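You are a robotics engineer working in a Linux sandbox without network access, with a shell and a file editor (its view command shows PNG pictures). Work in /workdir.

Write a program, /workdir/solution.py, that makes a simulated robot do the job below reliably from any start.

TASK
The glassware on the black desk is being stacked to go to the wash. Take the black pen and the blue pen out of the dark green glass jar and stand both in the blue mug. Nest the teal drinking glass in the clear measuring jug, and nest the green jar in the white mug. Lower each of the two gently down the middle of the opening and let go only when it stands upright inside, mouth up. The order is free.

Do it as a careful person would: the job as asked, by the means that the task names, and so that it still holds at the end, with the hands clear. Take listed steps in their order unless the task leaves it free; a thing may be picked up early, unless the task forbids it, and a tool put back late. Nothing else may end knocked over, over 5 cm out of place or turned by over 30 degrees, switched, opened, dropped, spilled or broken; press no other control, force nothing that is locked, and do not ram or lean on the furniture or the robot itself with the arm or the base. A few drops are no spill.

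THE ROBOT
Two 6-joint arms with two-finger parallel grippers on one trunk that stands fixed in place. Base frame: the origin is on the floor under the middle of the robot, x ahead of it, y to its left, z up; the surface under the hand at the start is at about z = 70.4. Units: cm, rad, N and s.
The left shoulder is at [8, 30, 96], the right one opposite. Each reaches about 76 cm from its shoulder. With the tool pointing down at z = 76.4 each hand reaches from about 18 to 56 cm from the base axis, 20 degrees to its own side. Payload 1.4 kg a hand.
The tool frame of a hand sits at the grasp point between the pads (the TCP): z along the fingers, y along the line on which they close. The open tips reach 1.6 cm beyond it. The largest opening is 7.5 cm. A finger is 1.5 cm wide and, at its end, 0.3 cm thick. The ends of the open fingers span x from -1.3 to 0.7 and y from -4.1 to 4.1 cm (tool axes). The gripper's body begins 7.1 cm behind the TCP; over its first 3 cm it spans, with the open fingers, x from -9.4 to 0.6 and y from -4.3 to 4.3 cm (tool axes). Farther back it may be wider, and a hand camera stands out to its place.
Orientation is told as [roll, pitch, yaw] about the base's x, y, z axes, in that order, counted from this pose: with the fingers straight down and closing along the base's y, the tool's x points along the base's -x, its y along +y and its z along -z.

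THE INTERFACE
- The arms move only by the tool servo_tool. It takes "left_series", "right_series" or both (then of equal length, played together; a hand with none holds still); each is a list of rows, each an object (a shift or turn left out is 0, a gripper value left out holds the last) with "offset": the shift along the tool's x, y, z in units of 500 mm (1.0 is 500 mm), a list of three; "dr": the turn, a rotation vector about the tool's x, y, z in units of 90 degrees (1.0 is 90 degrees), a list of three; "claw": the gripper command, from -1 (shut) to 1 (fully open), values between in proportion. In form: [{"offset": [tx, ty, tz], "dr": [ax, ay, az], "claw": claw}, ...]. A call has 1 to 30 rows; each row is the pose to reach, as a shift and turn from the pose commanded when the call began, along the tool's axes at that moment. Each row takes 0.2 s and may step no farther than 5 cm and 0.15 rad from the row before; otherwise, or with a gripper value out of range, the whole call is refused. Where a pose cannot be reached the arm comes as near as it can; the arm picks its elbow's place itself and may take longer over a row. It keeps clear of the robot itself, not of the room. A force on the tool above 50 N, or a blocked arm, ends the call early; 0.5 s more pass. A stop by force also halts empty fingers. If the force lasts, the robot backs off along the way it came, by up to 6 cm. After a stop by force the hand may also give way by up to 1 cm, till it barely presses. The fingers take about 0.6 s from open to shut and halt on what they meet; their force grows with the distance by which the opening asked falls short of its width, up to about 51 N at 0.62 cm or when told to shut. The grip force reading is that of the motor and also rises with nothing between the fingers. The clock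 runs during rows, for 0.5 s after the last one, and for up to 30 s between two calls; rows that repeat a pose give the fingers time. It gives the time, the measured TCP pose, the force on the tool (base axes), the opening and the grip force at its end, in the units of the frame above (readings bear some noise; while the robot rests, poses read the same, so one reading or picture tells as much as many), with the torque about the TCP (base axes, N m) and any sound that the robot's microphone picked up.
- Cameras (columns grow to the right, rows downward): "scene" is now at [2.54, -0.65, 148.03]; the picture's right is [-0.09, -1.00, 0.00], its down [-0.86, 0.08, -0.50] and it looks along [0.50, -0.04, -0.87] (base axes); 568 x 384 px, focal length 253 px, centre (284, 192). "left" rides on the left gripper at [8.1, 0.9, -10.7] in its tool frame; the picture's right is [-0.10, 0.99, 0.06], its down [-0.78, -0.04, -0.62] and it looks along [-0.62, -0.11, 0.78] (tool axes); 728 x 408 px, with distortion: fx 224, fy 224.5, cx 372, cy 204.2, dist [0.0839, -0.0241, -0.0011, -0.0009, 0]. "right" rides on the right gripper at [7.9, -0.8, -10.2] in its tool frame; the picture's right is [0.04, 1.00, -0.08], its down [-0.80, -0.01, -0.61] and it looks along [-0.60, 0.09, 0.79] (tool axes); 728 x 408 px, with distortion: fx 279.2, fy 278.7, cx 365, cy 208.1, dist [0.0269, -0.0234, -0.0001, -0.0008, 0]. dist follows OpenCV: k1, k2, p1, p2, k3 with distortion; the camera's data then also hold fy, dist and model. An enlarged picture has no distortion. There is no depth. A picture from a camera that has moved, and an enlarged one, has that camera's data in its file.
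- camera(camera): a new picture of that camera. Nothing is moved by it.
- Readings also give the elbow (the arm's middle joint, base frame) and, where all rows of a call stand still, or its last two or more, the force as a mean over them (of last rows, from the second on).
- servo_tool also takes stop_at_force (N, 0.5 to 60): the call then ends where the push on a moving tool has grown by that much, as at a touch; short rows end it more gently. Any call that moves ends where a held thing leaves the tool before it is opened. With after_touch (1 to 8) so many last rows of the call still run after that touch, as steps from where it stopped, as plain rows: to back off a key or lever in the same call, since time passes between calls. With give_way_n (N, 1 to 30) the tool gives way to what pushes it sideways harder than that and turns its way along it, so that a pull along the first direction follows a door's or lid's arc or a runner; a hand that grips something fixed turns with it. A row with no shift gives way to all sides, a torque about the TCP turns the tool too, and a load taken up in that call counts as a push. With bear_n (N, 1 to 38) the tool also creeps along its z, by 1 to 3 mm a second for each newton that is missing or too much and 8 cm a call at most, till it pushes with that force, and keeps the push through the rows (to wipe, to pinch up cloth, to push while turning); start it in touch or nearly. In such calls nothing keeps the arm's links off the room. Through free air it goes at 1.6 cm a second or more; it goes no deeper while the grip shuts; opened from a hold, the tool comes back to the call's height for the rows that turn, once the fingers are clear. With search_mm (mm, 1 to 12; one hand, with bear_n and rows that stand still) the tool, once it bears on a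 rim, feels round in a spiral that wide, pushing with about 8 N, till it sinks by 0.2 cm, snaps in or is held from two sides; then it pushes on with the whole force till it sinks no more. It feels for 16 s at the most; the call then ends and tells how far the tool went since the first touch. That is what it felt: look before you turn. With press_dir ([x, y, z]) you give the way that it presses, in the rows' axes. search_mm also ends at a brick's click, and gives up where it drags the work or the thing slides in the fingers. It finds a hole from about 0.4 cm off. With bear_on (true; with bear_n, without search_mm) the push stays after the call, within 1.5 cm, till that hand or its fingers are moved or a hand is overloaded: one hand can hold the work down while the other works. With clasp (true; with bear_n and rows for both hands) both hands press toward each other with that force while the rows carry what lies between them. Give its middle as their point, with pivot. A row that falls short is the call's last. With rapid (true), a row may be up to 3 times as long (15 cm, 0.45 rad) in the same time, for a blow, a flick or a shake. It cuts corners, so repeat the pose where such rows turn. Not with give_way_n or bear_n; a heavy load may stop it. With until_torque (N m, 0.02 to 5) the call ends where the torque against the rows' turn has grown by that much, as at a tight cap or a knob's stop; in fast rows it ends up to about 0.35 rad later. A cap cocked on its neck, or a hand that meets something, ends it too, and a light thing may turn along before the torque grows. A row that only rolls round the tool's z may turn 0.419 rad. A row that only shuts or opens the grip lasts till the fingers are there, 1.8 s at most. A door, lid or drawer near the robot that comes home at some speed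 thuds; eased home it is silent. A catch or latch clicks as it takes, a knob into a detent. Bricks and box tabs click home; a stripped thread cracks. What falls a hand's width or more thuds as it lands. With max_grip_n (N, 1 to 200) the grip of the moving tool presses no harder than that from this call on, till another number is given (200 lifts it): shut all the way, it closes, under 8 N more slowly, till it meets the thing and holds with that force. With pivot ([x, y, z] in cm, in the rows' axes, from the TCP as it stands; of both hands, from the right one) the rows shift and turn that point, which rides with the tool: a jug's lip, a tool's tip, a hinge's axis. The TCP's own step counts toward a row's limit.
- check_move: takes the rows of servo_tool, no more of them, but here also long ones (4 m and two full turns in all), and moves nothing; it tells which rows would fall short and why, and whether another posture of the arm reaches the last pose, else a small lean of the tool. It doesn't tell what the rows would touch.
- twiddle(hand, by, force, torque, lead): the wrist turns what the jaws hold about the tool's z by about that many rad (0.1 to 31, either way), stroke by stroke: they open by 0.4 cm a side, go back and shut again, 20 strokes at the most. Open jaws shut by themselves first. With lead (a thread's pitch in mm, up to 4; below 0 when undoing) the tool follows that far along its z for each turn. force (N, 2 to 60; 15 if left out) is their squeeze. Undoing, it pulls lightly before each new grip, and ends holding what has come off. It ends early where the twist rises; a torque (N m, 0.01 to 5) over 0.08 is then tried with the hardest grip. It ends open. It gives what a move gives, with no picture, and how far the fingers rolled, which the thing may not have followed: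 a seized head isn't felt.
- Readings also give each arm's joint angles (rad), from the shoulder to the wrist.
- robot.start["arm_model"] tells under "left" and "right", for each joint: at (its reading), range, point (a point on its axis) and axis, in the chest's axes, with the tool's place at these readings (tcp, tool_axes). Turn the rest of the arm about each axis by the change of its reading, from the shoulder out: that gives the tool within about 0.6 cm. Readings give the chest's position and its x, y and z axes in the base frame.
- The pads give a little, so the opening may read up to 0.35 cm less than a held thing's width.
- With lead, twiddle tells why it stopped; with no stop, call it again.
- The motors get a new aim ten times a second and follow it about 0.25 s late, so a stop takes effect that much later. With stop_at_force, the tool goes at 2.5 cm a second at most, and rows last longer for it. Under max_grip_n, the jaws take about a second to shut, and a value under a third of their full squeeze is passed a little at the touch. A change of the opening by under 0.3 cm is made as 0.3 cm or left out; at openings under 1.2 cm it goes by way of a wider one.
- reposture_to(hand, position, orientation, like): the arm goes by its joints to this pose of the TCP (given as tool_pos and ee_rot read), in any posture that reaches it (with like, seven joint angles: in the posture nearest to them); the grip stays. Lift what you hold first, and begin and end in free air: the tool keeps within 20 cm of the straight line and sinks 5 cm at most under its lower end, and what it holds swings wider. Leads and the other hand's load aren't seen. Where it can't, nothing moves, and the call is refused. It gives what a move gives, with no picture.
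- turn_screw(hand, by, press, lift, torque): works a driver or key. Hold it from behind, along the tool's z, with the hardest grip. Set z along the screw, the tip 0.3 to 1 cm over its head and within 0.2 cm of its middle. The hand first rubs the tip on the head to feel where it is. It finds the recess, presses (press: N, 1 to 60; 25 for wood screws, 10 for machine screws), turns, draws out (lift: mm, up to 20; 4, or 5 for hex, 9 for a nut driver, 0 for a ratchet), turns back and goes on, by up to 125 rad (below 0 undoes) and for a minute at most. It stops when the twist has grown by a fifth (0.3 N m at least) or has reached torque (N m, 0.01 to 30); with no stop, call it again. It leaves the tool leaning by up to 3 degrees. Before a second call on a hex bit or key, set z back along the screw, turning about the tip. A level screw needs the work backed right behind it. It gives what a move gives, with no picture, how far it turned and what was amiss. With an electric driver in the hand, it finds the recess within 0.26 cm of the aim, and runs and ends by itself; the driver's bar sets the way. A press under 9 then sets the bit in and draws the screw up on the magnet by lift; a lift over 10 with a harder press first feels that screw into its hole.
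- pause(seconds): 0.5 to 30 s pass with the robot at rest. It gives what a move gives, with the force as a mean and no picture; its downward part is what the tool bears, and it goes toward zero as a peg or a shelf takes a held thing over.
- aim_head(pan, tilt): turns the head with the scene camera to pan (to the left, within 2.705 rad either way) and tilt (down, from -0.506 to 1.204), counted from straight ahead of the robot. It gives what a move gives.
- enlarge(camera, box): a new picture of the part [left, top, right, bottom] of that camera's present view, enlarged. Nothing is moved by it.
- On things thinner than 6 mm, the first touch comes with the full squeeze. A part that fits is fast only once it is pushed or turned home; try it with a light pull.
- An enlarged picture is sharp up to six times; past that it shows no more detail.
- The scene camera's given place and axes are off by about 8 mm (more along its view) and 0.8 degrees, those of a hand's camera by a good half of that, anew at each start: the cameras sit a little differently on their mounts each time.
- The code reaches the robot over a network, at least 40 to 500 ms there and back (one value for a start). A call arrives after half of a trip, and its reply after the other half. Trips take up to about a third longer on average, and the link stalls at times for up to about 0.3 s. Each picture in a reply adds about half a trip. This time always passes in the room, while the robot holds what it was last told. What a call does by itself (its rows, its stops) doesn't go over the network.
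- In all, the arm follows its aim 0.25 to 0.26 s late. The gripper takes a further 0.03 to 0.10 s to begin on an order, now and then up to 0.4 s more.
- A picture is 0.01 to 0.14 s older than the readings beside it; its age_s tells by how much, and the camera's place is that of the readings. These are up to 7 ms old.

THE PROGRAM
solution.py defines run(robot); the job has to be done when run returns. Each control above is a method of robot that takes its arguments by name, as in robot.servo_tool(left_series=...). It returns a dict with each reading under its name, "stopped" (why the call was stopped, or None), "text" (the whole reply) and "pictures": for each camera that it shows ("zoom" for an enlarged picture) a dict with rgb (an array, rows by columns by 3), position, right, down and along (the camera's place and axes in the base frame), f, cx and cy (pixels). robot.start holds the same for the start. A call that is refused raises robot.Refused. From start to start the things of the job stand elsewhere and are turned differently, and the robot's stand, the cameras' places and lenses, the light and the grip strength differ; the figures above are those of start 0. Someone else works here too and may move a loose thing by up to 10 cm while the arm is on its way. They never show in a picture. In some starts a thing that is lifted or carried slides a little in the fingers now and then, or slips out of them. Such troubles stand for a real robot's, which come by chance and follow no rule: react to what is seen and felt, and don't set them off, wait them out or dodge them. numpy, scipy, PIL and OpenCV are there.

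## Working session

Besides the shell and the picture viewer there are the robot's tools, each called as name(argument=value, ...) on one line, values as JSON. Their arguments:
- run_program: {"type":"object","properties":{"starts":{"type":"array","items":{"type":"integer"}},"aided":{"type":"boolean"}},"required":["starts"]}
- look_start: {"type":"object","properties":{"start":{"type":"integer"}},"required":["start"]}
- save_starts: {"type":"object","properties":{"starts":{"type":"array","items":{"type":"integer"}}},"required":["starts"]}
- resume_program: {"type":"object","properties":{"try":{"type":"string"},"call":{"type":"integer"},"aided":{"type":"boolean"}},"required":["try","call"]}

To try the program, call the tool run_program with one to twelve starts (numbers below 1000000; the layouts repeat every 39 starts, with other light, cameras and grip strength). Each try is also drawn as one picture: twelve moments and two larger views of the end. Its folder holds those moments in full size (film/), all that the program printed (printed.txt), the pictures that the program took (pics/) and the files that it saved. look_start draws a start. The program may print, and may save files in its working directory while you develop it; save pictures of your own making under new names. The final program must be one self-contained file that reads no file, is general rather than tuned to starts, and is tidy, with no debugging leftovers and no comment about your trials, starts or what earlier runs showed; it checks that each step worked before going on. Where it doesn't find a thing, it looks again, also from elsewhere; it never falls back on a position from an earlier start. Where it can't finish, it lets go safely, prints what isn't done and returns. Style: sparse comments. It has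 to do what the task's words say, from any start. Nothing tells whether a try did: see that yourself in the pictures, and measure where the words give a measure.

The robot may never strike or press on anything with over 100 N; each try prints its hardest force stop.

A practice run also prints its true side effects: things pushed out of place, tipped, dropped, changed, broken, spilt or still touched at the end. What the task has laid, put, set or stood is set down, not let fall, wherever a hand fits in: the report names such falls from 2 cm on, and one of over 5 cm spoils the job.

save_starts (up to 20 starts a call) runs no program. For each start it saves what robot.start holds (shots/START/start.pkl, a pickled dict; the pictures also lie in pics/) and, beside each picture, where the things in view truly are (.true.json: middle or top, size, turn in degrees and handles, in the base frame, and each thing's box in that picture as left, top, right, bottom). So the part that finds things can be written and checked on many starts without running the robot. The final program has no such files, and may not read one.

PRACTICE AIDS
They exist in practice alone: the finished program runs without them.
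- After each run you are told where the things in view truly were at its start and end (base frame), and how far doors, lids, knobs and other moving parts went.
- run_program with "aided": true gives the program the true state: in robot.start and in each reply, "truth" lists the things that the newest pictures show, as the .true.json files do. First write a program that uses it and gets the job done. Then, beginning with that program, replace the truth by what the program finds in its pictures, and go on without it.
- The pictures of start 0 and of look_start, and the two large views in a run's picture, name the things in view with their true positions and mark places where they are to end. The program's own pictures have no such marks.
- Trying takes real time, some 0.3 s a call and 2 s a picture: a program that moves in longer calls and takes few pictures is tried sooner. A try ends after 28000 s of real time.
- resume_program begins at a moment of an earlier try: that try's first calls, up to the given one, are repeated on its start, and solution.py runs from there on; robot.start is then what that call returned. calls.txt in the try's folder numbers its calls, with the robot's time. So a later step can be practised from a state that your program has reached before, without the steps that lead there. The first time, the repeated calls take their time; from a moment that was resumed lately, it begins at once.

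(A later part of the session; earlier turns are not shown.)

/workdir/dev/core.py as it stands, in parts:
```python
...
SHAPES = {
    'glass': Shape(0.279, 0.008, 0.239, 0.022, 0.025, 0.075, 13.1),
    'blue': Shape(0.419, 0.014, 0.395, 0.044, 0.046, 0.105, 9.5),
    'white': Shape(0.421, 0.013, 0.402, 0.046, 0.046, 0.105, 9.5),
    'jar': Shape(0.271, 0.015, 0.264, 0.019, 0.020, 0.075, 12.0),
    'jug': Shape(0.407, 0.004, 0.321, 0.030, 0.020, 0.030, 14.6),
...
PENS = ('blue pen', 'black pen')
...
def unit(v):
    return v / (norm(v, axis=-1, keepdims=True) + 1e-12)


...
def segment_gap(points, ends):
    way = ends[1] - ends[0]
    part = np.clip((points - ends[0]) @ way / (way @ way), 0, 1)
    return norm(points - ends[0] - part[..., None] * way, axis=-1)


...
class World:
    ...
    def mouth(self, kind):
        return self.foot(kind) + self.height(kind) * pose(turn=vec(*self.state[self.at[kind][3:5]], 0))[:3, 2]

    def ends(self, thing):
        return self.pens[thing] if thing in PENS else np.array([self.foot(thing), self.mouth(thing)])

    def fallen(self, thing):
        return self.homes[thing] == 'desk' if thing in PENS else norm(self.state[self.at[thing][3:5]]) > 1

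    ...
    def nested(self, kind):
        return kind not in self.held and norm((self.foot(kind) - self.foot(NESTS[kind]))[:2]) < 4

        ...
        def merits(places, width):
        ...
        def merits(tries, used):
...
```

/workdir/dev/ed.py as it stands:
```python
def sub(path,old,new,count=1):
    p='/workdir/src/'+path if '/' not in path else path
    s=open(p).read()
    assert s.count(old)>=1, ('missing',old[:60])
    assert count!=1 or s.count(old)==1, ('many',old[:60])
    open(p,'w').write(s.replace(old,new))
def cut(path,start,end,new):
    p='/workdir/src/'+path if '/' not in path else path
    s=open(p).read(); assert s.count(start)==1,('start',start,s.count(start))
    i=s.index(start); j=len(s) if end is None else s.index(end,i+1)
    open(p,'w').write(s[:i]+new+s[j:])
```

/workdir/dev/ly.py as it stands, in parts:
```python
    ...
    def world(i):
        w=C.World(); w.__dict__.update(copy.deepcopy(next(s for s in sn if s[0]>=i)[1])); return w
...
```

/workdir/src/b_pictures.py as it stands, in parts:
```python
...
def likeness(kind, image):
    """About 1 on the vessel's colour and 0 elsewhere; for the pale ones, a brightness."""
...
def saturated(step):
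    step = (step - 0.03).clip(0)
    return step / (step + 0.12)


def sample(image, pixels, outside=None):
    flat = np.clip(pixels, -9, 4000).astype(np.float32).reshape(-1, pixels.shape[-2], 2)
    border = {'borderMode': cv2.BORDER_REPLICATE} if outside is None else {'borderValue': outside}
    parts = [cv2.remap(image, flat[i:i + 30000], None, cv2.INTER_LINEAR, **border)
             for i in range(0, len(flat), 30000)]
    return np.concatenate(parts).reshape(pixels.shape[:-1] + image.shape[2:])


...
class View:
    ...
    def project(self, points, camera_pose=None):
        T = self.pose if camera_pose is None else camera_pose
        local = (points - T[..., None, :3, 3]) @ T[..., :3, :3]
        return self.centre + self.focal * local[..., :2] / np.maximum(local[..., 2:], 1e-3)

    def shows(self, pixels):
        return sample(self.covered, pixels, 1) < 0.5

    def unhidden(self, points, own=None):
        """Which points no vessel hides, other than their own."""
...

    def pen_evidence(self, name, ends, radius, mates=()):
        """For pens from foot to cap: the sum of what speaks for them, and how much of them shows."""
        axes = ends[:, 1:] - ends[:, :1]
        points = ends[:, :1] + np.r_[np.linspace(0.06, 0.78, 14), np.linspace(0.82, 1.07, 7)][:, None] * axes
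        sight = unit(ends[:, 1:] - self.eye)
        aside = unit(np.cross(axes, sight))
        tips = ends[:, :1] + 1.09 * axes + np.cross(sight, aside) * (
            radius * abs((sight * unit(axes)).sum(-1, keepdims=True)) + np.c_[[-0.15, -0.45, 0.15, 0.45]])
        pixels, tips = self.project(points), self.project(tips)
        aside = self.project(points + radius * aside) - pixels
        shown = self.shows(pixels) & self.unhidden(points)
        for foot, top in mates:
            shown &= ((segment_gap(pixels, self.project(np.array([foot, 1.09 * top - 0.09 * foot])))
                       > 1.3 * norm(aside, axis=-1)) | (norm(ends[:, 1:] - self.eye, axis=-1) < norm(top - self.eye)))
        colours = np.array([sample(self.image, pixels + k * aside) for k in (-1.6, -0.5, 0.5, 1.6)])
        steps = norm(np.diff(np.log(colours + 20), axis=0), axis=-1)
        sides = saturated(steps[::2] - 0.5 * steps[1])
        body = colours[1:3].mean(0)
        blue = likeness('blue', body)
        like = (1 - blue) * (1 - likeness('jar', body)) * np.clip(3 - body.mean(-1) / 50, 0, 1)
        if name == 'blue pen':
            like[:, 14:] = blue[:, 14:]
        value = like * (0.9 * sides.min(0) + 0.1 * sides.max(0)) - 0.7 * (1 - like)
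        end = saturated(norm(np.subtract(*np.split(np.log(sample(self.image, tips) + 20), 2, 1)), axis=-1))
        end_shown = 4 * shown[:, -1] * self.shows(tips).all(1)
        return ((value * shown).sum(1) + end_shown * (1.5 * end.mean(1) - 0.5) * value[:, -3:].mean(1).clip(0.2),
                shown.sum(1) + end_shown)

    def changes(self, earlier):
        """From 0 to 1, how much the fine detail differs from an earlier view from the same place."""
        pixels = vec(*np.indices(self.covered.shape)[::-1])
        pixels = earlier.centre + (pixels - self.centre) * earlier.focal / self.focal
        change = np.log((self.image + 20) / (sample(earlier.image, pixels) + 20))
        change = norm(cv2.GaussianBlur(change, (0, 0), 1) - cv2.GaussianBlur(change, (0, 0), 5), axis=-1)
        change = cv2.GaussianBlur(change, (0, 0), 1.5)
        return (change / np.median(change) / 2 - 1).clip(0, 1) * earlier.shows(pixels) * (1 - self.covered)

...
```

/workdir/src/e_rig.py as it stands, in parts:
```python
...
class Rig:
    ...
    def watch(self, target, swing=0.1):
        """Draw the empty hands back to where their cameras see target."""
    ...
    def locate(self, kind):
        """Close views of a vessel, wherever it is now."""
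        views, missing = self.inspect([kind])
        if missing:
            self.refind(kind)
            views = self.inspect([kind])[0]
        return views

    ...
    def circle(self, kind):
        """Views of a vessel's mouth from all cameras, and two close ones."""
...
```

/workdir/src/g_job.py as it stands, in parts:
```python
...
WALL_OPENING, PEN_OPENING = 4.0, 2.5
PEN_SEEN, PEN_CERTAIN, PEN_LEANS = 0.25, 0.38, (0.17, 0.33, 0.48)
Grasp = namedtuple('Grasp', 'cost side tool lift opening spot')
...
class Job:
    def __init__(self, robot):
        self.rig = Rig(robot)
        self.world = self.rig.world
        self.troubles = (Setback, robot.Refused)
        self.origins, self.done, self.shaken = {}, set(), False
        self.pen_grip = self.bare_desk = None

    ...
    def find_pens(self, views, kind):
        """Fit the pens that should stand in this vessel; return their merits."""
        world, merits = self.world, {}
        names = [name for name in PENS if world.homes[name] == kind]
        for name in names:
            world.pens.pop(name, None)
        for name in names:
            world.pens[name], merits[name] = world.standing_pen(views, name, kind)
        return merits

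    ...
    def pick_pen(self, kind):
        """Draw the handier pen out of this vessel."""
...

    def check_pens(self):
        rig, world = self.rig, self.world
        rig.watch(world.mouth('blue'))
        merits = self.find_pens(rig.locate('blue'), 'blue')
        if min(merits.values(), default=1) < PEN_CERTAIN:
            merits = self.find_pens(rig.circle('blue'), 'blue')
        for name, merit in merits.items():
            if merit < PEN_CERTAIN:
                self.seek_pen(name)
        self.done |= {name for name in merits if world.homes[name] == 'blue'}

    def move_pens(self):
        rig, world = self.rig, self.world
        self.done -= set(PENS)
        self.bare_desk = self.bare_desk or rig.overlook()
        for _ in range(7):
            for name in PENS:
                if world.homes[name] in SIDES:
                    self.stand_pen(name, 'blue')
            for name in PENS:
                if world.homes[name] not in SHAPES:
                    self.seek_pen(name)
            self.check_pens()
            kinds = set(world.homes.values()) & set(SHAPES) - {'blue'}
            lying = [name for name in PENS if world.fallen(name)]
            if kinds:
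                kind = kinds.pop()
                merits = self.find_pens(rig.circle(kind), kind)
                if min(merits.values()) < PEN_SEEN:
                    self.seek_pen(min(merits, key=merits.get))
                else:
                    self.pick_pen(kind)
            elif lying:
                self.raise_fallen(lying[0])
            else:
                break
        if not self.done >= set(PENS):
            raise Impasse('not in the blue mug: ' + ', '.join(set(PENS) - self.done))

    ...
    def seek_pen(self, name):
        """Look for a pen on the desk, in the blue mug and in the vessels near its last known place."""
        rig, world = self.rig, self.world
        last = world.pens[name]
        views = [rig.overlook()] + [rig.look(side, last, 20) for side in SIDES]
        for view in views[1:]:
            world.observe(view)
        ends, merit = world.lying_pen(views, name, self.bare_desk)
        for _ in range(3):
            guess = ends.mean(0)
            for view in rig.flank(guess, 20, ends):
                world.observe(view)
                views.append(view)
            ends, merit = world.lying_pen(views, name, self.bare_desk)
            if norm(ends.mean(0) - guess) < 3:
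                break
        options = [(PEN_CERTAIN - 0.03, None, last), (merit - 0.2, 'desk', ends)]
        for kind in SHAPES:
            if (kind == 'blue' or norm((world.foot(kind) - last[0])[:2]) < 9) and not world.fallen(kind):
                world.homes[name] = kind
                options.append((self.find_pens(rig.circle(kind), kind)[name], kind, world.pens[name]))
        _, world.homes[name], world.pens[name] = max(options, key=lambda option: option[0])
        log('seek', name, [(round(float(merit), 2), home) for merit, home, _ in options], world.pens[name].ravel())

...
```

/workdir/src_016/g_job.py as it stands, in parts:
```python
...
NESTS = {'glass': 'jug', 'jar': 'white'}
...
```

```bash
cd /workdir/dev; python3 - <<'E'
from ed import *
cut('b_pictures.py','    def pen_evidence','    def changes','''    def pen_evidence(self, name, ends, radius, mates=()):
        """For pens from foot to cap: the sum of what speaks for them, and how much of them shows."""
        axes = ends[:, 1:] - ends[:, :1]
        points = ends[:, :1] + np.r_[np.linspace(0.06, 0.76, 14), np.linspace(0.82, 1.07, 7)][:, None] * axes
        sight = unit(ends[:, 1:] - self.eye)
        aside, end_on = unit(np.cross(axes, sight)), abs((sight * unit(axes)).sum(-1, keepdims=True))
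        tips = ends[:, :1] + 1.09 * axes + np.cross(sight, aside) * (radius * end_on + np.c_[[-1, -3, 1, 3]] * 0.15)
        pixels, tips = self.project(points), self.project(tips)
        aside = self.project(points + radius * aside) - pixels
        shown = free = self.shows(pixels) & self.unhidden(points)
        for foot, top in mates:
            gaps = segment_gap(pixels, self.project(np.array([foot, 1.09 * top - 0.09 * foot])))
            nearer = norm(ends[:, 1:] - self.eye, axis=-1) < norm(top - self.eye)
            shown = shown & (nearer | (gaps > 1.3 * norm(aside, axis=-1)))
        # A highlight may wash out one of the three stripes on the pen, so the best of them counts.
        stripes = np.array([sample(self.image, pixels + k * aside) for k in (-1.5, -0.6, 0, 0.6, 1.5)])
        shades, (r, g, b) = np.log(stripes + 20), np.moveaxis(stripes[1:4], -1, 0)
        sides = saturated(norm(shades[::4, None] - shades[[[1, 2], [3, 2]]], axis=-1).max(1)
                          - 0.4 * norm(shades[1] - shades[3], axis=-1))
        blue = np.minimum(b - r, 3 * (b - g)) / (b + 15) / 0.15
        like = ((2.3 - blue.mean(0)).clip(0, 1) * (3.5 - g.min(0) / 50).clip(0, 1)
                * (1 - likeness('jar', stripes[1:4].mean(0))))
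        if name == 'blue pen':
            like[:, 14:] = (blue.max(0)[:, 14:] - 0.9).clip(0, 1)
        value = like * (0.9 * sides.min(0) + 0.1 * sides.max(0)) - 0.7 * (1 - like)
        end = saturated(norm(np.subtract(*np.split(np.log(sample(self.image, tips) + 20), 2, 1)), axis=-1))
        end_shown = 4 * shown[:, -1] * self.shows(tips).all(1)
        total = (value * shown).sum(1) + end_shown * (1.5 * end.mean(1) - 0.5) * value[:, -3:].mean(1).clip(0.2)
        weight = 2 * np.sqrt((1 - end_on.ravel()**2).clip(0, 0.25))
        return weight * total, (1 + weight) / 2 * ((0.4 * shown + 0.6 * free).sum(1) + end_shown)

''')
sub('g_job.py','PEN_SEEN, PEN_CERTAIN, PEN_LEANS = 0.25, 0.38,','PEN_SEEN, PEN_CERTAIN, PEN_LEANS = 0.36, 0.5,')
sub('g_job.py','''        for name in names:
            world.pens[name], merits[name]''','''        for name in names + names[:-1]:
            world.pens[name], merits[name]''')
cut('g_job.py','    def check_pens','    def move_pens','''    def check_pens(self, kind):
        """Look closely at the pens in a vessel, and seek those that do not show there."""
        for name, merit in self.find_pens(self.rig.circle(kind), kind).items():
            if merit < PEN_SEEN:
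                self.seek_pen(name)

''')
sub('g_job.py','''            self.check_pens()
            kinds''','''            rig.watch(world.mouth('blue'))
            if min(self.find_pens(rig.locate('blue'), 'blue').values(), default=1) < PEN_CERTAIN:
                self.check_pens('blue')
            self.done = self.done - set(PENS) | {name for name in PENS if world.homes[name] == 'blue'}
            kinds''')
sub('g_job.py','''                merits = self.find_pens(rig.circle(kind), kind)
                if min(merits.values()) < PEN_SEEN:
                    self.seek_pen(min(merits, key=merits.get))
                else:
                    self.pick_pen(kind)''','''                self.check_pens(kind)
                if kind in world.homes.values():
                    self.pick_pen(kind)''')
sub('g_job.py','''        self.done -= set(PENS)
        self.bare_desk''','''        self.bare_desk''')
sub('g_job.py','''        options = [(PEN_CERTAIN - 0.03, None, last), (merit - 0.2, 'desk', ends)]
        for kind in SHAPES:
            if (kind == 'blue' or norm((world.foot(kind) - last[0])[:2]) < 9) and not world.fallen(kind):
''','''        # A pen that was never taken and shows nowhere else must still be in the jar.
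        options = [(PEN_SEEN, 'jar' if world.homes[name] == 'jar' else None, last), (merit - 0.33, 'desk', ends)]
        closed = [kind if world.fallen(kind) else nest for kind, nest in NESTS.items()
                  if world.fallen(kind) or world.nested(kind)]
        for kind in SHAPES:
            if kind == 'blue' or kind not in closed and norm((world.foot(kind) - last[0])[:2]) < 9:
''')
E
cd ..; sh build.sh; cd dev; sh lg.sh 029_start32 118 122 220 | grep plan; sed -n 1,116p ../src/d_plan.py
```

```text
 . #120 plan blue pen left 311.4 [0.15 1.2 1.1 0.15 2.21 288.57]
 . #120 plan black pen left 6.7 [-0. 1.1 1.9 0.15 1.39 0.]
 . #120 plan blue pen right 2259.8 [0.15 1.7 1.1 0.45 2.11 271.05]
 . #120 plan black pen right 1545.0 [0.3 1.7 1.1 0.45 2.32 0.]
# ---------------------------------------------------------------------------------- planning

IMPOSSIBLE = 200.0


def corner_gap(*outside):
    """Distance to a convex body, given how far outside each of its faces a point is."""
    outside = np.array(outside)
    return norm(outside.clip(0), axis=0) + outside.max(0).clip(max=0)


class Planner:
    """Rates tool poses for one arm by reach and clearance, and finds ways between them."""

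    def __init__(self, world, side, other_tool, opening, load=None):
        self.world, self.side, self.opening, self.load = world, side, opening, load
        self.other_balls = body_balls(other(side), other_tool, FULL_OPENING)
        self.other_arm = np.vstack([self.other_balls[0][[6, CAMERA_BALL, 15, 18, 20]], other_tool[:3, 3]])

    def gaps(self, centres, radii, spare=(), bare=()):
        """The least clearance of these balls, leaving out the spared vessels and the pens of the bare ones."""
        world, gaps = self.world, []
        x, y, z = np.moveaxis(centres, -1, 0)
        for kind in world.known:
            if kind in spare or kind in world.held:
                continue
            shape, foot, height = SHAPES[kind], world.foot(kind), world.height(kind)
            if world.fallen(kind):
                gaps.append(segment_gap(centres, along(world.ends(kind), 5)[::4]) - shape.mouth * height)
                continue
            away, over = np.hypot(x - foot[0], y - foot[1]), z - foot[2]
            gaps.append(corner_gap(away - shape.mouth * height - (kind == 'jug'), over - height))
            if kind in HANDLES:
                (reach, top), odds = (HANDLES[kind].max(0) + 0.05) * height, world.handles[kind]
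                # The whole ring is avoided, and the side on which the handle was seen is forbidden.
                gaps.append(np.maximum(corner_gap(away - reach, over - top) + 1.5, radii + 0.8))
                if odds.max() > 0.5:
                    out, aside = ((centres - foot) @ level(HANDLE_WAYS[odds.argmax()] + turn) for turn in (0, np.pi / 2))
                    gaps.append(corner_gap(abs(out - reach / 2) - reach / 2 + 1, abs(aside) - 0.3, over - top + 1) - 1)
            if kind in world.homes.values() and kind not in bare:
                pens = corner_gap(away - 1.45 * shape.mouth * height, over - 1.33 * world.height('jar'))
                gaps.append(np.maximum(pens, radii + (1.5 if kind == 'blue' else -9)))
        gaps.append(corner_gap(x - 16.5, abs(y) - 42.5, z - 90.5))
        if world.synth is not None:
            size = world.desk / SYNTH_DESK
            x, y, z = np.moveaxis(apply(inv(world.synth), centres), -1, 0) / size
            gaps += [size * corner_gap(*faces) for faces in (
                (-8.5 - x, -3.6 - y, z - 14),  # keyboard
                (5 - x, -3.6 - y, 0.77 * (z - 14) - 0.64 * (x - 5)),  # sloping panel
                (13 - x, -7.5 - y, 25 - z),  # case on top
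                (-27 - x, x + 13, 23 - y, z - 35),  # guitar bag
                (26 - x, y + 27.8, 10 - z),  # monitor
                (-x, y + 88, z - 30))]  # laptop
        return (np.min(gaps, 0) - radii).min(-1)

    def blocked(self, eyes, target):
        """From 0 to 1, how much of a vessel at target is hidden from these eyes."""
        parts, (centres, radii) = np.linspace(0.1, 0.85, 8), self.other_balls
        sights = eyes[:, None] + parts[:, None] * (target - eyes[:, None])
        spare = [kind for kind in self.world.known if norm((self.world.foot(kind) - target)[:2]) < 3]
        arm = (norm(sights[:, :, None] - centres, axis=-1) - radii - 4 * parts[:, None]).min((1, 2))
        return (-np.minimum(self.gaps(sights, 4 * parts, spare, SHAPES), arm) / 6).clip(0, 1)

    def cost(self, tools, spare=()):
        """The fingers and the load may come as near as they like to the spared vessels."""
        told = self.world.told_tool(self.side, tools, 1)
        room = np.minimum(posture(self.side, tools).room, posture(self.side, told).room)
        cost = 25 * (1 - room / 0.2).clip(0)**2 + IMPOSSIBLE * (room < 0)
        centres, radii = body_balls(self.side, tools, self.opening)
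        headroom = (centres[..., 2] - radii).min(-1) - self.world.desk
        cost += 8 * (6.5 - headroom).clip(0)  # small things lie about on the desk
        gap = np.min([self.gaps(centres, radii, (), spare), headroom - 0.5,
                      norm(centres[..., CAMERA_BALL, :] - shoulder(self.side), axis=-1) - 9.3,
                      norm(centres[..., ::2, None, :] - self.other_arm, axis=-1).min((-1, -2)) - 10], 0)
        ends = finger_balls(self.opening)
        ends = ends if self.load is None else np.vstack([ends, self.load])
        tips = apply(tools, ends[:, :3])
        gap = np.minimum(gap, self.gaps(tips, ends[:, 3], spare))
        for pen in self.world.mates(None, 'blue'):
            clear = (segment_gap(centres, pen) - radii).min(-1)
            if 'blue' not in spare:
                clear = np.minimum(clear, (segment_gap(tips, pen) - ends[:, 3]).min(-1))
            cost = cost + 20 * (1 - clear / 3).clip(0, 2)**2
        return cost + 20 * (1 - gap / 3.5).clip(0)**2 + IMPOSSIBLE * (gap < 0)

    def route(self, start, goal, spare=()):
        """Two poses on the way and the goal. The spared vessels count only away from the ends."""
        ends, parts, rng = np.array([start, goal]), np.arange(1, 8) / 7, self.world.rng
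        inward = unit((shoulder(self.side) - ends[:, :3, 3]) * (1, 1, 0))
        aside = np.cross(UP, inward)
        floor = self.cost(ends, spare)
        # Each via pose: part of the way toward the other end, up, inward, aside, pitch.
        centre, spread = np.array([[0.15, 4, 2, 0, 0.05]] * 2), np.array([0.2, 6, 6, 5, 0.15])
        for shrink in (1, 0.6, 0.35, 0.2):
            tries = centre + shrink * spread * rng.normal(size=(90, 2, 5))
            tries[0], tries[1] = centre, (0.33, 0, 0, 0, 0)
            vias = [moved(between(ends[i], ends[1 - i], t[:, 0].clip(0, 0.5)),
                          t[:, [1]].clip(0) * UP + t[:, [2]] * inward[i] + t[:, [3]] * aside[i],
                          t[:, [4]] * aside[i]) for i, t in enumerate(tries.swapaxes(0, 1))]
            legs = list(zip([start + 0 * vias[0]] + vias, vias + [goal + 0 * vias[0]]))
            path = np.concatenate([between(a, b, parts) for a, b in legs], 1)
            near = norm(path[:, :, None, :3, 3] - ends[:, :3, 3], axis=-1) < 2.5
            cost = (self.cost(path) - (near * floor).max(-1)).clip(0)
            if spare:
                cost[near.any(-1)] = (self.cost(path[near.any(-1)], spare) - floor.max()).clip(0)
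            high = 0 if self.load is None else 0.15 * path[..., 2, 3].mean(1)
            total = high + cost.mean(1) + 0.5 * cost.max(1) + sum(
                0.1 * norm(shift, axis=-1) + 1.5 * norm(turn, axis=-1)
                for shift, turn in (difference(a, b) for a, b in legs))
            best = total.argmin()
            centre = tries[best]
        if cost[best].max() > IMPOSSIBLE:
            raise Setback('no clear way for the %s arm' % self.side)
        return [vias[0][best], vias[1][best], goal]
```

run_program(starts=[32,37,23,24,28,31], aided=true)

```text
start 32: the program ran to its end; ended at 525 s after 383 calls; force stops 0; side effects: none; picture: runs/030_start32/film.png
truly, at the start (base frame, cm): pen middle [72.4, 15.5, 84.4], turned 24.0 degrees; mug middle [61.3, 11.7, 80.3], turned 60.0 degrees; pen middle [75.4, 15.2, 84.4], turned 95.0 degrees; drinking glass middle [49.1, -24.9, 81.5], turned -25.0 degrees; measuring jug middle [45.2, -5.6, 82.3], turned -170.0 degrees; pen jar middle [74.3, 15.9, 81.7], turned 144.0 degrees; mug middle [45.8, 12.7, 80.3], turned -28.0 degrees; synthesizer high b key middle [54.9, 34.8, 85.7], turned to -0.0 degrees (shut 0.0, open 4.0); synthesizer high a key middle [55.2, 37.2, 85.7], turned to -0.0 degrees (shut 0.0, open 4.0); synthesizer high a sharp key middle [59.4, 35.5, 86.7], turned to -0.0 degrees (shut 0.0, open 4.0); computer mouse middle [42.8, -47.8, 77.0], turned -67.0 degrees; synthesizer high g sharp key middle [59.7, 37.9, 86.7], turned to -0.0 degrees (shut 0.0, open 4.0); synthesizer high e key middle [56.0, 44.5, 85.7], turned to -0.0 degrees (shut 0.0, open 4.0); synthesizer high f sharp key middle [60.0, 40.3, 86.7], turned to -0.0 degrees (shut 0.0, open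 4.0); synthesizer high d key middle [56.3, 46.9, 85.7], turned to -0.0 degrees (shut 0.0, open 4.0); synthesizer high c key middle [56.5, 49.3, 85.7], turned to -0.0 degrees (shut 0.0, open 4.0)
truly, at the end (base frame, cm): pen middle [62.6, 8.0, 84.0], turned 22.0 degrees; mug middle [61.3, 11.7, 80.3], turned 60.0 degrees; pen middle [58.3, 11.9, 83.9], turned 60.0 degrees; drinking glass middle [46.7, -5.1, 81.9], turned 7.0 degrees; measuring jug middle [45.2, -5.6, 82.3], turned -170.0 degrees; pen jar middle [44.1, 13.6, 82.5], turned 136.0 degrees; mug middle [45.8, 12.7, 80.3], turned -28.0 degrees; synthesizer high b key middle [54.9, 34.8, 85.7], turned to -0.0 degrees (shut 0.0, open 4.0); synthesizer high a key middle [55.2, 37.2, 85.7], turned to -0.0 degrees (shut 0.0, open 4.0); synthesizer high g key middle [55.4, 39.6, 85.7], turned to -0.0 degrees (shut 0.0, open 4.0); synthesizer high f key middle [55.7, 42.0, 85.7], turned to -0.0 degrees (shut 0.0, open 4.0); synthesizer high e key middle [56.0, 44.5, 85.7], turned to -0.0 degrees (shut 0.0, open 4.0); synthesizer high a sharp key middle [59.4, 35.5, 86.7], turned to -0.0 degrees (shut 0.0, open 4.0); synthesizer high g sharp key middle [59.7, 37.9, 86.7], turned to -0.0 degrees (shut 0.0, open 4.0); synthesizer high d key middle [56.3, 46.9, 85.7], turned to -0.0 degrees (shut 0.0, open 4.0); synthesizer high f sharp key middle [60.0, 40.3, 86.7], turned to -0.0 degrees (shut 0.0, open 4.0)
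truly, parts that move: synthesizer high b key turns from 0 (shut) to 4 (open) degrees: -0 at the start, -0 to -0 on the way, -0 at the end; synthesizer high a key turns from 0 (shut) to 4 (open) degrees: -0 at the start, -0 to -0 on the way, -0 at the end; synthesizer high a sharp key turns from 0 (shut) to 4 (open) degrees: -0 at the start, -0 to -0 on the way, -0 at the end; synthesizer high g sharp key turns from 0 (shut) to 4 (open) degrees: -0 at the start, -0 to -0 on the way, -0 at the end; synthesizer high e key turns from 0 (shut) to 4 (open) degrees: -0 at the start, -0 to -0 on the way, -0 at the end; synthesizer high f sharp key turns from 0 (shut) to 4 (open) degrees: -0 at the start, -0 to -0 on the way, -0 at the end; synthesizer high d key turns from 0 (shut) to 4 (open) degrees: -0 at the start, -0 to -0 on the way, -0 at the end; synthesizer high c key turns from 0 (shut) to 4 (open) degrees: -0 at the start, -0 to -0 on the way, -0 at the end
>> #289 the green jar caught in the white mug
>> #383 Done.

start 37: the program ran to its end; ended at 422 s after 338 calls; force stops 0; side effects: none; picture: runs/030_start37/film.png
truly, at the start (base frame, cm): pen middle [72.6, 12.8, 85.4], turned 125.0 degrees; mug middle [46.1, 14.9, 81.8], turned 36.0 degrees; pen middle [75.3, 12.9, 85.4], turned 140.0 degrees; drinking glass middle [36.6, -31.0, 83.8], turned 137.0 degrees; measuring jug middle [37.3, -12.3, 84.6], turned 76.0 degrees; pen jar middle [73.6, 12.0, 83.0], turned 166.0 degrees; mug middle [30.4, 13.4, 81.8], turned 21.0 degrees; synthesizer high f key middle [38.0, 38.3, 87.7], turned to -0.0 degrees (shut 0.0, open 4.0); synthesizer high g key middle [38.0, 35.8, 87.7], turned to -0.0 degrees (shut 0.0, open 4.0);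 synthesizer high e key middle [38.0, 40.7, 87.7], turned to -0.0 degrees (shut 0.0, open 4.0); synthesizer high a key middle [38.1, 33.4, 87.7], turned to -0.0 degrees (shut 0.0, open 4.0); synthesizer high d key middle [38.0, 43.2, 87.7], turned to -0.0 degrees (shut 0.0, open 4.0); synthesizer high b key middle [38.1, 30.9, 87.7], turned to -0.0 degrees (shut 0.0, open 4.0); synthesizer high c key middle [38.0, 45.7, 87.7], turned to -0.0 degrees (shut 0.0, open 4.0); synthesizer high f sharp key middle [42.5, 37.1, 88.7], turned to -0.0 degrees (shut 0.0, open 4.0); synthesizer high g sharp key middle [42.5, 34.6, 88.7], turned to -0.0 degrees (shut 0.0, open 4.0)
truly, at the end (base frame, cm): pen middle [46.2, 13.2, 84.2], turned 77.0 degrees; mug middle [46.2, 14.9, 81.8], turned 36.0 degrees; pen middle [43.8, 12.7, 84.2], turned 98.0 degrees; drinking glass middle [37.0, -13.7, 84.2], turned 156.0 degrees; measuring jug middle [37.3, -12.3, 84.6], turned 76.0 degrees; pen jar middle [29.0, 13.1, 83.7], turned 109.0 degrees; mug middle [30.6, 13.7, 81.8], turned 20.0 degrees; synthesizer high b key middle [38.1, 30.9, 87.7], turned to -0.0 degrees (shut 0.0, open 4.0); synthesizer high a key middle [38.1, 33.4, 87.7], turned to -0.0 degrees (shut 0.0, open 4.0); synthesizer high a sharp key middle [42.5, 32.1, 88.7], turned to -0.0 degrees (shut 0.0, open 4.0); synthesizer high g key middle [38.0, 35.8, 87.7], turned to -0.0 degrees (shut 0.0, open 4.0); synthesizer high g sharp key middle [42.5, 34.6, 88.7], turned to -0.0 degrees (shut 0.0, open 4.0); synthesizer high f key middle [38.0, 38.3, 87.7], turned to -0.0 degrees (shut 0.0, open 4.0); synthesizer high f sharp key middle [42.5, 37.1, 88.7], turned to -0.0 degrees (shut 0.0, open 4.0); synthesizer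 high e key middle [38.0, 40.7, 87.7], turned to -0.0 degrees (shut 0.0, open 4.0); synthesizer volume knob middle [50.1, 34.1, 92.7], turned to 0.0 degrees (shut 0.0, open 270.0)
truly, parts that move: synthesizer high f key turns from 0 (shut) to 4 (open) degrees: -0 at the start, -0 to -0 on the way, -0 at the end; synthesizer high g key turns from 0 (shut) to 4 (open) degrees: -0 at the start, -0 to -0 on the way, -0 at the end; synthesizer high e key turns from 0 (shut) to 4 (open) degrees: -0 at the start, -0 to -0 on the way, -0 at the end; synthesizer high a key turns from 0 (shut) to 4 (open) degrees: -0 at the start, -0 to -0 on the way, -0 at the end; synthesizer high d key turns from 0 (shut) to 4 (open) degrees: -0 at the start, -0 to -0 on the way, -0 at the end; synthesizer high b key turns from 0 (shut) to 4 (open) degrees: -0 at the start, -0 to -0 on the way, -0 at the end; synthesizer high c key turns from 0 (shut) to 4 (open) degrees: -0 at the start, -0 to -0 on the way, -0 at the end; synthesizer high f sharp key turns from 0 (shut) to 4 (open) degrees: -0 at the start, -0 to -0 on the way, -0 at the end
>> #43 the teal glass has been moved
>> #338 Done.

start 23: the program ran to its end; ended at 471 s after 325 calls; force stops 0; side effects: none; picture: runs/030_start23/film.png
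truly, at the start (base frame, cm): pen middle [58.1, 10.4, 76.6], turned 39.0 degrees; mug middle [47.3, 14.5, 73.4], turned 57.0 degrees; pen middle [60.6, 9.0, 76.6], turned -104.0 degrees; drinking glass middle [41.7, -28.4, 75.0], turned 74.0 degrees; measuring jug middle [36.9, -12.7, 75.7], turned 103.0 degrees; pen jar middle [60.0, 10.0, 74.5], turned -44.0 degrees; mug middle [31.8, 9.5, 73.4], turned 163.0 degrees; synthesizer high b key middle [35.2, 27.8, 78.9], turned to -0.0 degrees (shut 0.0, open 4.0); synthesizer high a key middle [34.9, 30.0, 78.9], turned to -0.0 degrees (shut 0.0, open 4.0); synthesizer high a sharp key middle [39.0, 29.3, 79.8], turned to -0.0 degrees (shut 0.0, open 4.0); synthesizer high g key middle [34.6, 32.2, 78.9], turned to -0.0 degrees (shut 0.0, open 4.0); synthesizer high g sharp key middle [38.8, 31.6, 79.8], turned to -0.0 degrees (shut 0.0, open 4.0); synthesizer power switch middle [49.8, 29.6, 87.1], turned to -0.0 degrees (shut 0.0, open 50.0); synthesizer volume knob middle [45.6, 31.8, 83.4], turned to 0.0 degrees (shut 0.0, open 270.0); synthesizer high f key middle [34.4, 34.4, 78.9], turned to -0.0 degrees (shut 0.0, open 4.0); synthesizer high f sharp key middle [38.5, 33.8, 79.8], turned to -0.0 degrees (shut 0.0, open 4.0)
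truly, at the end (base frame, cm): pen middle [47.8, 11.2, 76.3], turned 43.0 degrees; mug middle [47.4, 14.5, 73.4], turned 57.0 degrees; pen middle [44.4, 12.4, 76.2], turned -96.0 degrees; drinking glass middle [37.2, -13.3, 75.4], turned 107.0 degrees; measuring jug middle [36.9, -12.7, 75.7], turned 103.0 degrees; pen jar middle [33.4, 9.1, 75.1], turned -79.0 degrees; mug middle [31.9, 9.6, 73.4], turned 163.0 degrees; synthesizer high b key middle [35.2, 27.8, 78.9], turned to -0.0 degrees (shut 0.0, open 4.0); orange patch cable source plug middle [53.2, 33.2, 103.3], turned -83.0 degrees; synthesizer high a key middle [34.9, 30.0, 78.9], turned to -0.0 degrees (shut 0.0, open 4.0); synthesizer high g key middle [34.6, 32.2, 78.9], turned to -0.0 degrees (shut 0.0, open 4.0); synthesizer high a sharp key middle [39.0, 29.3, 79.8], turned to -0.0 degrees (shut 0.0, open 4.0); synthesizer high g sharp key middle [38.8, 31.6, 79.8], turned to -0.0 degrees (shut 0.0, open 4.0); synthesizer high f key middle [34.4, 34.4, 78.9], turned to -0.0 degrees (shut 0.0, open 4.0); synthesizer high f sharp key middle [38.5, 33.8, 79.8], turned to -0.0 degrees (shut 0.0, open 4.0); synthesizer volume knob middle [45.6, 31.8, 83.4], turned to 0.0 degrees (shut 0.0, open 270.0)
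truly, parts that move: synthesizer high b key turns from 0 (shut) to 4 (open) degrees: -0 at the start, -0 to -0 on the way, -0 at the end; synthesizer high a key turns from 0 (shut) to 4 (open) degrees: -0 at the start, -0 to -0 on the way, -0 at the end; synthesizer high a sharp key turns from 0 (shut) to 4 (open) degrees: -0 at the start, -0 to -0 on the way, -0 at the end; synthesizer high g key turns from 0 (shut) to 4 (open) degrees: -0 at the start, -0 to -0 on the way, -0 at the end; synthesizer high g sharp key turns from 0 (shut) to 4 (open) degrees: -0 at the start, -0 to -0 on the way, -0 at the end; synthesizer power switch turns from 0 (shut) to 50 (open) degrees: -0 at the start, -0 to -0 on the way, -0 at the end; synthesizer volume knob turns from 0 (shut) to 270 (open) degrees: 0 at the start, 0 to 0 on the way, 0 at the end; synthesizer high f key turns from 0 (shut) to 4 (open) degrees: -0 at the start, -0 to -0 on the way, -0 at the end
>> #45 the teal glass has been moved
>> #325 Done.

start 24: the program ran to its end; ended at 419 s after 345 calls; force stops 0; side effects: none; picture: runs/030_start24/film.png
truly, at the start (base frame, cm): pen middle [67.1, 18.8, 77.6], turned -128.0 degrees; mug middle [55.4, 17.3, 74.0], turned -84.0 degrees; pen middle [65.6, 16.7, 77.6], turned -114.0 degrees; drinking glass middle [49.4, -16.0, 76.0], turned 73.0 degrees; measuring jug middle [43.5, -1.9, 76.8], turned -94.0 degrees; pen jar middle [66.8, 16.8, 75.2], turned 105.0 degrees; mug middle [40.7, 24.5, 74.0], turned 27.0 degrees; computer mouse middle [46.5, -37.8, 71.3], turned -71.0 degrees; note block middle [63.2, -26.7, 73.2], turned -89.0 degrees; synthesizer high b key middle [43.6, 36.8, 79.1], turned to -0.0 degrees (shut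 0.0, open 4.0); book middle [31.0, -55.5, 66.4], turned 9.0 degrees; synthesizer high a key middle [43.3, 39.1, 79.1], turned to -0.0 degrees (shut 0.0, open 4.0); synthesizer high a sharp key middle [47.5, 38.4, 80.0], turned to -0.0 degrees (shut 0.0, open 4.0); book middle [30.3, -55.2, 63.4], turned 6.0 degrees; synthesizer high g key middle [43.0, 41.3, 79.1], turned to -0.0 degrees (shut 0.0, open 4.0); synthesizer high g sharp key middle [47.2, 40.7, 80.0], turned to -0.0 degrees (shut 0.0, open 4.0)
truly, at the end (base frame, cm): pen middle [53.9, 18.8, 76.3], turned -79.0 degrees; mug middle [55.4, 17.3, 74.0], turned -84.0 degrees; pen middle [54.4, 17.7, 76.4], turned -169.0 degrees; drinking glass middle [43.6, -0.4, 76.4], turned 101.0 degrees; measuring jug middle [43.5, -1.9, 76.8], turned -94.0 degrees; pen jar middle [39.2, 23.7, 75.9], turned 122.0 degrees; mug middle [40.7, 24.5, 74.0], turned 27.0 degrees; synthesizer high b key middle [43.6, 36.8, 79.1], turned to -0.0 degrees (shut 0.0, open 4.0); synthesizer high a key middle [43.3, 39.1, 79.1], turned to -0.0 degrees (shut 0.0, open 4.0); synthesizer high g key middle [43.0, 41.3, 79.1], turned to -0.0 degrees (shut 0.0, open 4.0); synthesizer high f key middle [42.8, 43.5, 79.1], turned to -0.0 degrees (shut 0.0, open 4.0); synthesizer high a sharp key middle [47.5, 38.4, 80.0], turned to -0.0 degrees (shut 0.0, open 4.0); synthesizer high e key middle [42.5, 45.8, 79.1], turned to -0.0 degrees (shut 0.0, open 4.0); synthesizer high g sharp key middle [47.2, 40.7, 80.0], turned to -0.0 degrees (shut 0.0, open 4.0); synthesizer high f sharp key middle [47.0, 42.9, 80.0], turned to -0.0 degrees (shut 0.0, open 4.0); synthesizer high d key middle [42.3, 48.0, 79.1], turned to -0.0 degrees (shut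 0.0, open 4.0)
truly, parts that move: synthesizer high b key turns from 0 (shut) to 4 (open) degrees: -0 at the start, -0 to -0 on the way, -0 at the end; synthesizer high a key turns from 0 (shut) to 4 (open) degrees: -0 at the start, -0 to -0 on the way, -0 at the end; synthesizer high a sharp key turns from 0 (shut) to 4 (open) degrees: -0 at the start, -0 to -0 on the way, -0 at the end; synthesizer high g key turns from 0 (shut) to 4 (open) degrees: -0 at the start, -0 to -0 on the way, -0 at the end; synthesizer high g sharp key turns from 0 (shut) to 4 (open) degrees: -0 at the start, -0 to -0 on the way, -0 at the end; synthesizer high f key turns from 0 (shut) to 4 (open) degrees: -0 at the start, -0 to -0 on the way, -0 at the end; synthesizer high e key turns from 0 (shut) to 4 (open) degrees: -0 at the start, -0 to -0 on the way, -0 at the end; synthesizer high f sharp key turns from 0 (shut) to 4 (open) degrees: -0 at the start, -0 to -0 on the way, -0 at the end
>> #345 Done.

start 28: the program ran to its end; ended at 499 s after 362 calls; force stops 0; side effects: none; picture: runs/030_start28/film.png
truly, at the start (base frame, cm): pen middle [60.6, 18.1, 78.6], turned 126.0 degrees; mug middle [45.6, 11.8, 75.1], turned -168.0 degrees; pen middle [62.7, 16.2, 78.6], turned -147.0 degrees; drinking glass middle [39.3, -19.1, 76.7], turned -86.0 degrees; measuring jug middle [31.2, -8.3, 77.5], turned 83.0 degrees; pen jar middle [61.5, 15.9, 76.3], turned -16.0 degrees; mug middle [31.4, 14.4, 75.1], turned 56.0 degrees; note block middle [44.4, -41.6, 74.0], turned -94.0 degrees; computer mouse middle [32.7, -42.3, 72.2], turned -60.0 degrees; synthesizer high b key middle [39.2, 29.0, 80.3], turned to -0.0 degrees (shut 0.0, open 4.0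); synthesizer high a key middle [39.4, 31.3, 80.3], turned to -0.0 degrees (shut 0.0, open 4.0); synthesizer high a sharp key middle [43.4, 29.7, 81.2], turned to -0.0 degrees (shut 0.0, open 4.0); synthesizer high g key middle [39.7, 33.5, 80.3], turned to -0.0 degrees (shut 0.0, open 4.0); monitor lead middle [54.4, -50.3, 71.9]; synthesizer high g sharp key middle [43.6, 31.9, 81.2], turned to -0.0 degrees (shut 0.0, open 4.0); monitor power button middle [52.7, -56.3, 80.7], slid to -0.0 (shut 0.0, open 0.3)
truly, at the end (base frame, cm): pen middle [45.1, 13.3, 78.3], turned 138.0 degrees; mug middle [45.7, 11.8, 75.1], turned -168.0 degrees; pen middle [48.9, 10.0, 78.3], turned 141.0 degrees; drinking glass middle [31.1, -9.5, 77.1], turned -53.0 degrees; measuring jug middle [31.2, -8.3, 77.5], turned 83.0 degrees; pen jar middle [31.5, 12.3, 77.0], turned -75.0 degrees; mug middle [32.3, 13.8, 75.1], turned 61.0 degrees; synthesizer high b key middle [39.2, 29.0, 80.3], turned to -0.0 degrees (shut 0.0, open 4.0); synthesizer high a key middle [39.4, 31.3, 80.3], turned to -0.0 degrees (shut 0.0, open 4.0); synthesizer high a sharp key middle [43.4, 29.7, 81.2], turned to -0.0 degrees (shut 0.0, open 4.0); synthesizer high g key middle [39.7, 33.5, 80.3], turned to -0.0 degrees (shut 0.0, open 4.0); synthesizer high g sharp key middle [43.6, 31.9, 81.2], turned to -0.0 degrees (shut 0.0, open 4.0); synthesizer high f key middle [40.0, 35.8, 80.3], turned to -0.0 degrees (shut 0.0, open 4.0); synthesizer high f sharp key middle [43.9, 34.2, 81.2], turned to -0.0 degrees (shut 0.0, open 4.0); synthesizer high e key middle [40.2, 38.0, 80.3], turned to -0.0 degrees (shut 0.0, open 4.0); synthesizer volume knob middle [50.5, 30.6, 85.0], turned to 0.0 degrees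 (shut 0.0, open 270.0)
truly, parts that move: synthesizer high b key turns from 0 (shut) to 4 (open) degrees: -0 at the start, -0 to -0 on the way, -0 at the end; synthesizer high a key turns from 0 (shut) to 4 (open) degrees: -0 at the start, -0 to -0 on the way, -0 at the end; synthesizer high a sharp key turns from 0 (shut) to 4 (open) degrees: -0 at the start, -0 to -0 on the way, -0 at the end; synthesizer high g key turns from 0 (shut) to 4 (open) degrees: -0 at the start, -0 to -0 on the way, -0 at the end; synthesizer high g sharp key turns from 0 (shut) to 4 (open) degrees: -0 at the start, -0 to -0 on the way, -0 at the end; monitor power button slides from 0 (shut) to 3 (open) mm: -0 at the start, -0 to -0 on the way, -0 at the end; synthesizer high f key turns from 0 (shut) to 4 (open) degrees: -0 at the start, -0 to -0 on the way, -0 at the end; synthesizer high e key turns from 0 (shut) to 4 (open) degrees: -0 at the start, -0 to -0 on the way, -0 at the end
>> #181 the black pen is out of reach
>> #362 Done.

start 31: the program ran to its end; ended at 424 s after 334 calls; force stops 0; side effects: none; picture: runs/030_start31/film.png
truly, at the start (base frame, cm): pen middle [62.7, 5.2, 78.0], turned -13.0 degrees; mug middle [48.8, 14.1, 74.8], turned -82.0 degrees; pen middle [63.7, 6.6, 77.9], turned -19.0 degrees; drinking glass middle [38.2, -27.5, 76.9], turned 142.0 degrees; measuring jug middle [37.6, -8.4, 77.6], turned 5.0 degrees; pen jar middle [63.7, 6.6, 75.9], turned -13.0 degrees; mug middle [35.3, 14.9, 74.8], turned 0.0 degrees; synthesizer high a key middle [43.1, 30.3, 80.3], turned to -0.0 degrees (shut 0.0, open 4.0); synthesizer high b key middle [43.1, 28.1, 80.3], turned to -0.0 degrees (shut 0.0, open 4.0); synthesizer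 high g key middle [43.2, 32.6, 80.3], turned to -0.0 degrees (shut 0.0, open 4.0); synthesizer high f key middle [43.3, 34.8, 80.3], turned to -0.0 degrees (shut 0.0, open 4.0); synthesizer high a sharp key middle [47.2, 29.1, 81.2], turned to -0.0 degrees (shut 0.0, open 4.0); synthesizer high g sharp key middle [47.3, 31.3, 81.2], turned to -0.0 degrees (shut 0.0, open 4.0); synthesizer high f sharp key middle [47.3, 33.5, 81.2], turned to -0.0 degrees (shut 0.0, open 4.0); synthesizer high e key middle [43.4, 37.1, 80.3], turned to -0.0 degrees (shut 0.0, open 4.0); synthesizer high d key middle [43.5, 39.3, 80.3], turned to -0.0 degrees (shut 0.0, open 4.0)
truly, at the end (base frame, cm): pen middle [50.3, 13.9, 77.8], turned 0.0 degrees; mug middle [48.9, 14.1, 74.8], turned -82.0 degrees; pen middle [46.8, 16.8, 77.5], turned -5.0 degrees; drinking glass middle [36.3, -8.4, 77.3], turned 165.0 degrees; measuring jug middle [37.6, -8.4, 77.6], turned 5.0 degrees; pen jar middle [33.8, 14.5, 76.5], turned -44.0 degrees; mug middle [35.5, 14.5, 74.8], turned -2.0 degrees; synthesizer high b key middle [43.1, 28.1, 80.3], turned to -0.0 degrees (shut 0.0, open 4.0); synthesizer high a key middle [43.1, 30.3, 80.3], turned to -0.0 degrees (shut 0.0, open 4.0); synthesizer high g key middle [43.2, 32.6, 80.3], turned to -0.0 degrees (shut 0.0, open 4.0); synthesizer high a sharp key middle [47.2, 29.1, 81.2], turned to -0.0 degrees (shut 0.0, open 4.0); synthesizer high f key middle [43.3, 34.8, 80.3], turned to -0.0 degrees (shut 0.0, open 4.0); synthesizer high g sharp key middle [47.3, 31.3, 81.2], turned to -0.0 degrees (shut 0.0, open 4.0); synthesizer high e key middle [43.4, 37.1, 80.3], turned to -0.0 degrees (shut 0.0, open 4.0); synthesizer high f sharp key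 middle [47.3, 33.5, 81.2], turned to -0.0 degrees (shut 0.0, open 4.0); synthesizer high d key middle [43.5, 39.3, 80.3], turned to -0.0 degrees (shut 0.0, open 4.0)
truly, parts that move: synthesizer high a key turns from 0 (shut) to 4 (open) degrees: -0 at the start, -0 to -0 on the way, -0 at the end; synthesizer high b key turns from 0 (shut) to 4 (open) degrees: -0 at the start, -0 to -0 on the way, -0 at the end; synthesizer high g key turns from 0 (shut) to 4 (open) degrees: -0 at the start, -0 to -0 on the way, -0 at the end; synthesizer high f key turns from 0 (shut) to 4 (open) degrees: -0 at the start, -0 to -0 on the way, -0 at the end; synthesizer high a sharp key turns from 0 (shut) to 4 (open) degrees: -0 at the start, -0 to -0 on the way, -0 at the end; synthesizer high g sharp key turns from 0 (shut) to 4 (open) degrees: -0 at the start, -0 to -0 on the way, -0 at the end; synthesizer high f sharp key turns from 0 (shut) to 4 (open) degrees: -0 at the start, -0 to -0 on the way, -0 at the end; synthesizer high e key turns from 0 (shut) to 4 (open) degrees: -0 at the start, -0 to -0 on the way, -0 at the end
>> #123 the blue pen is out of reach
>> #334 Done.
```

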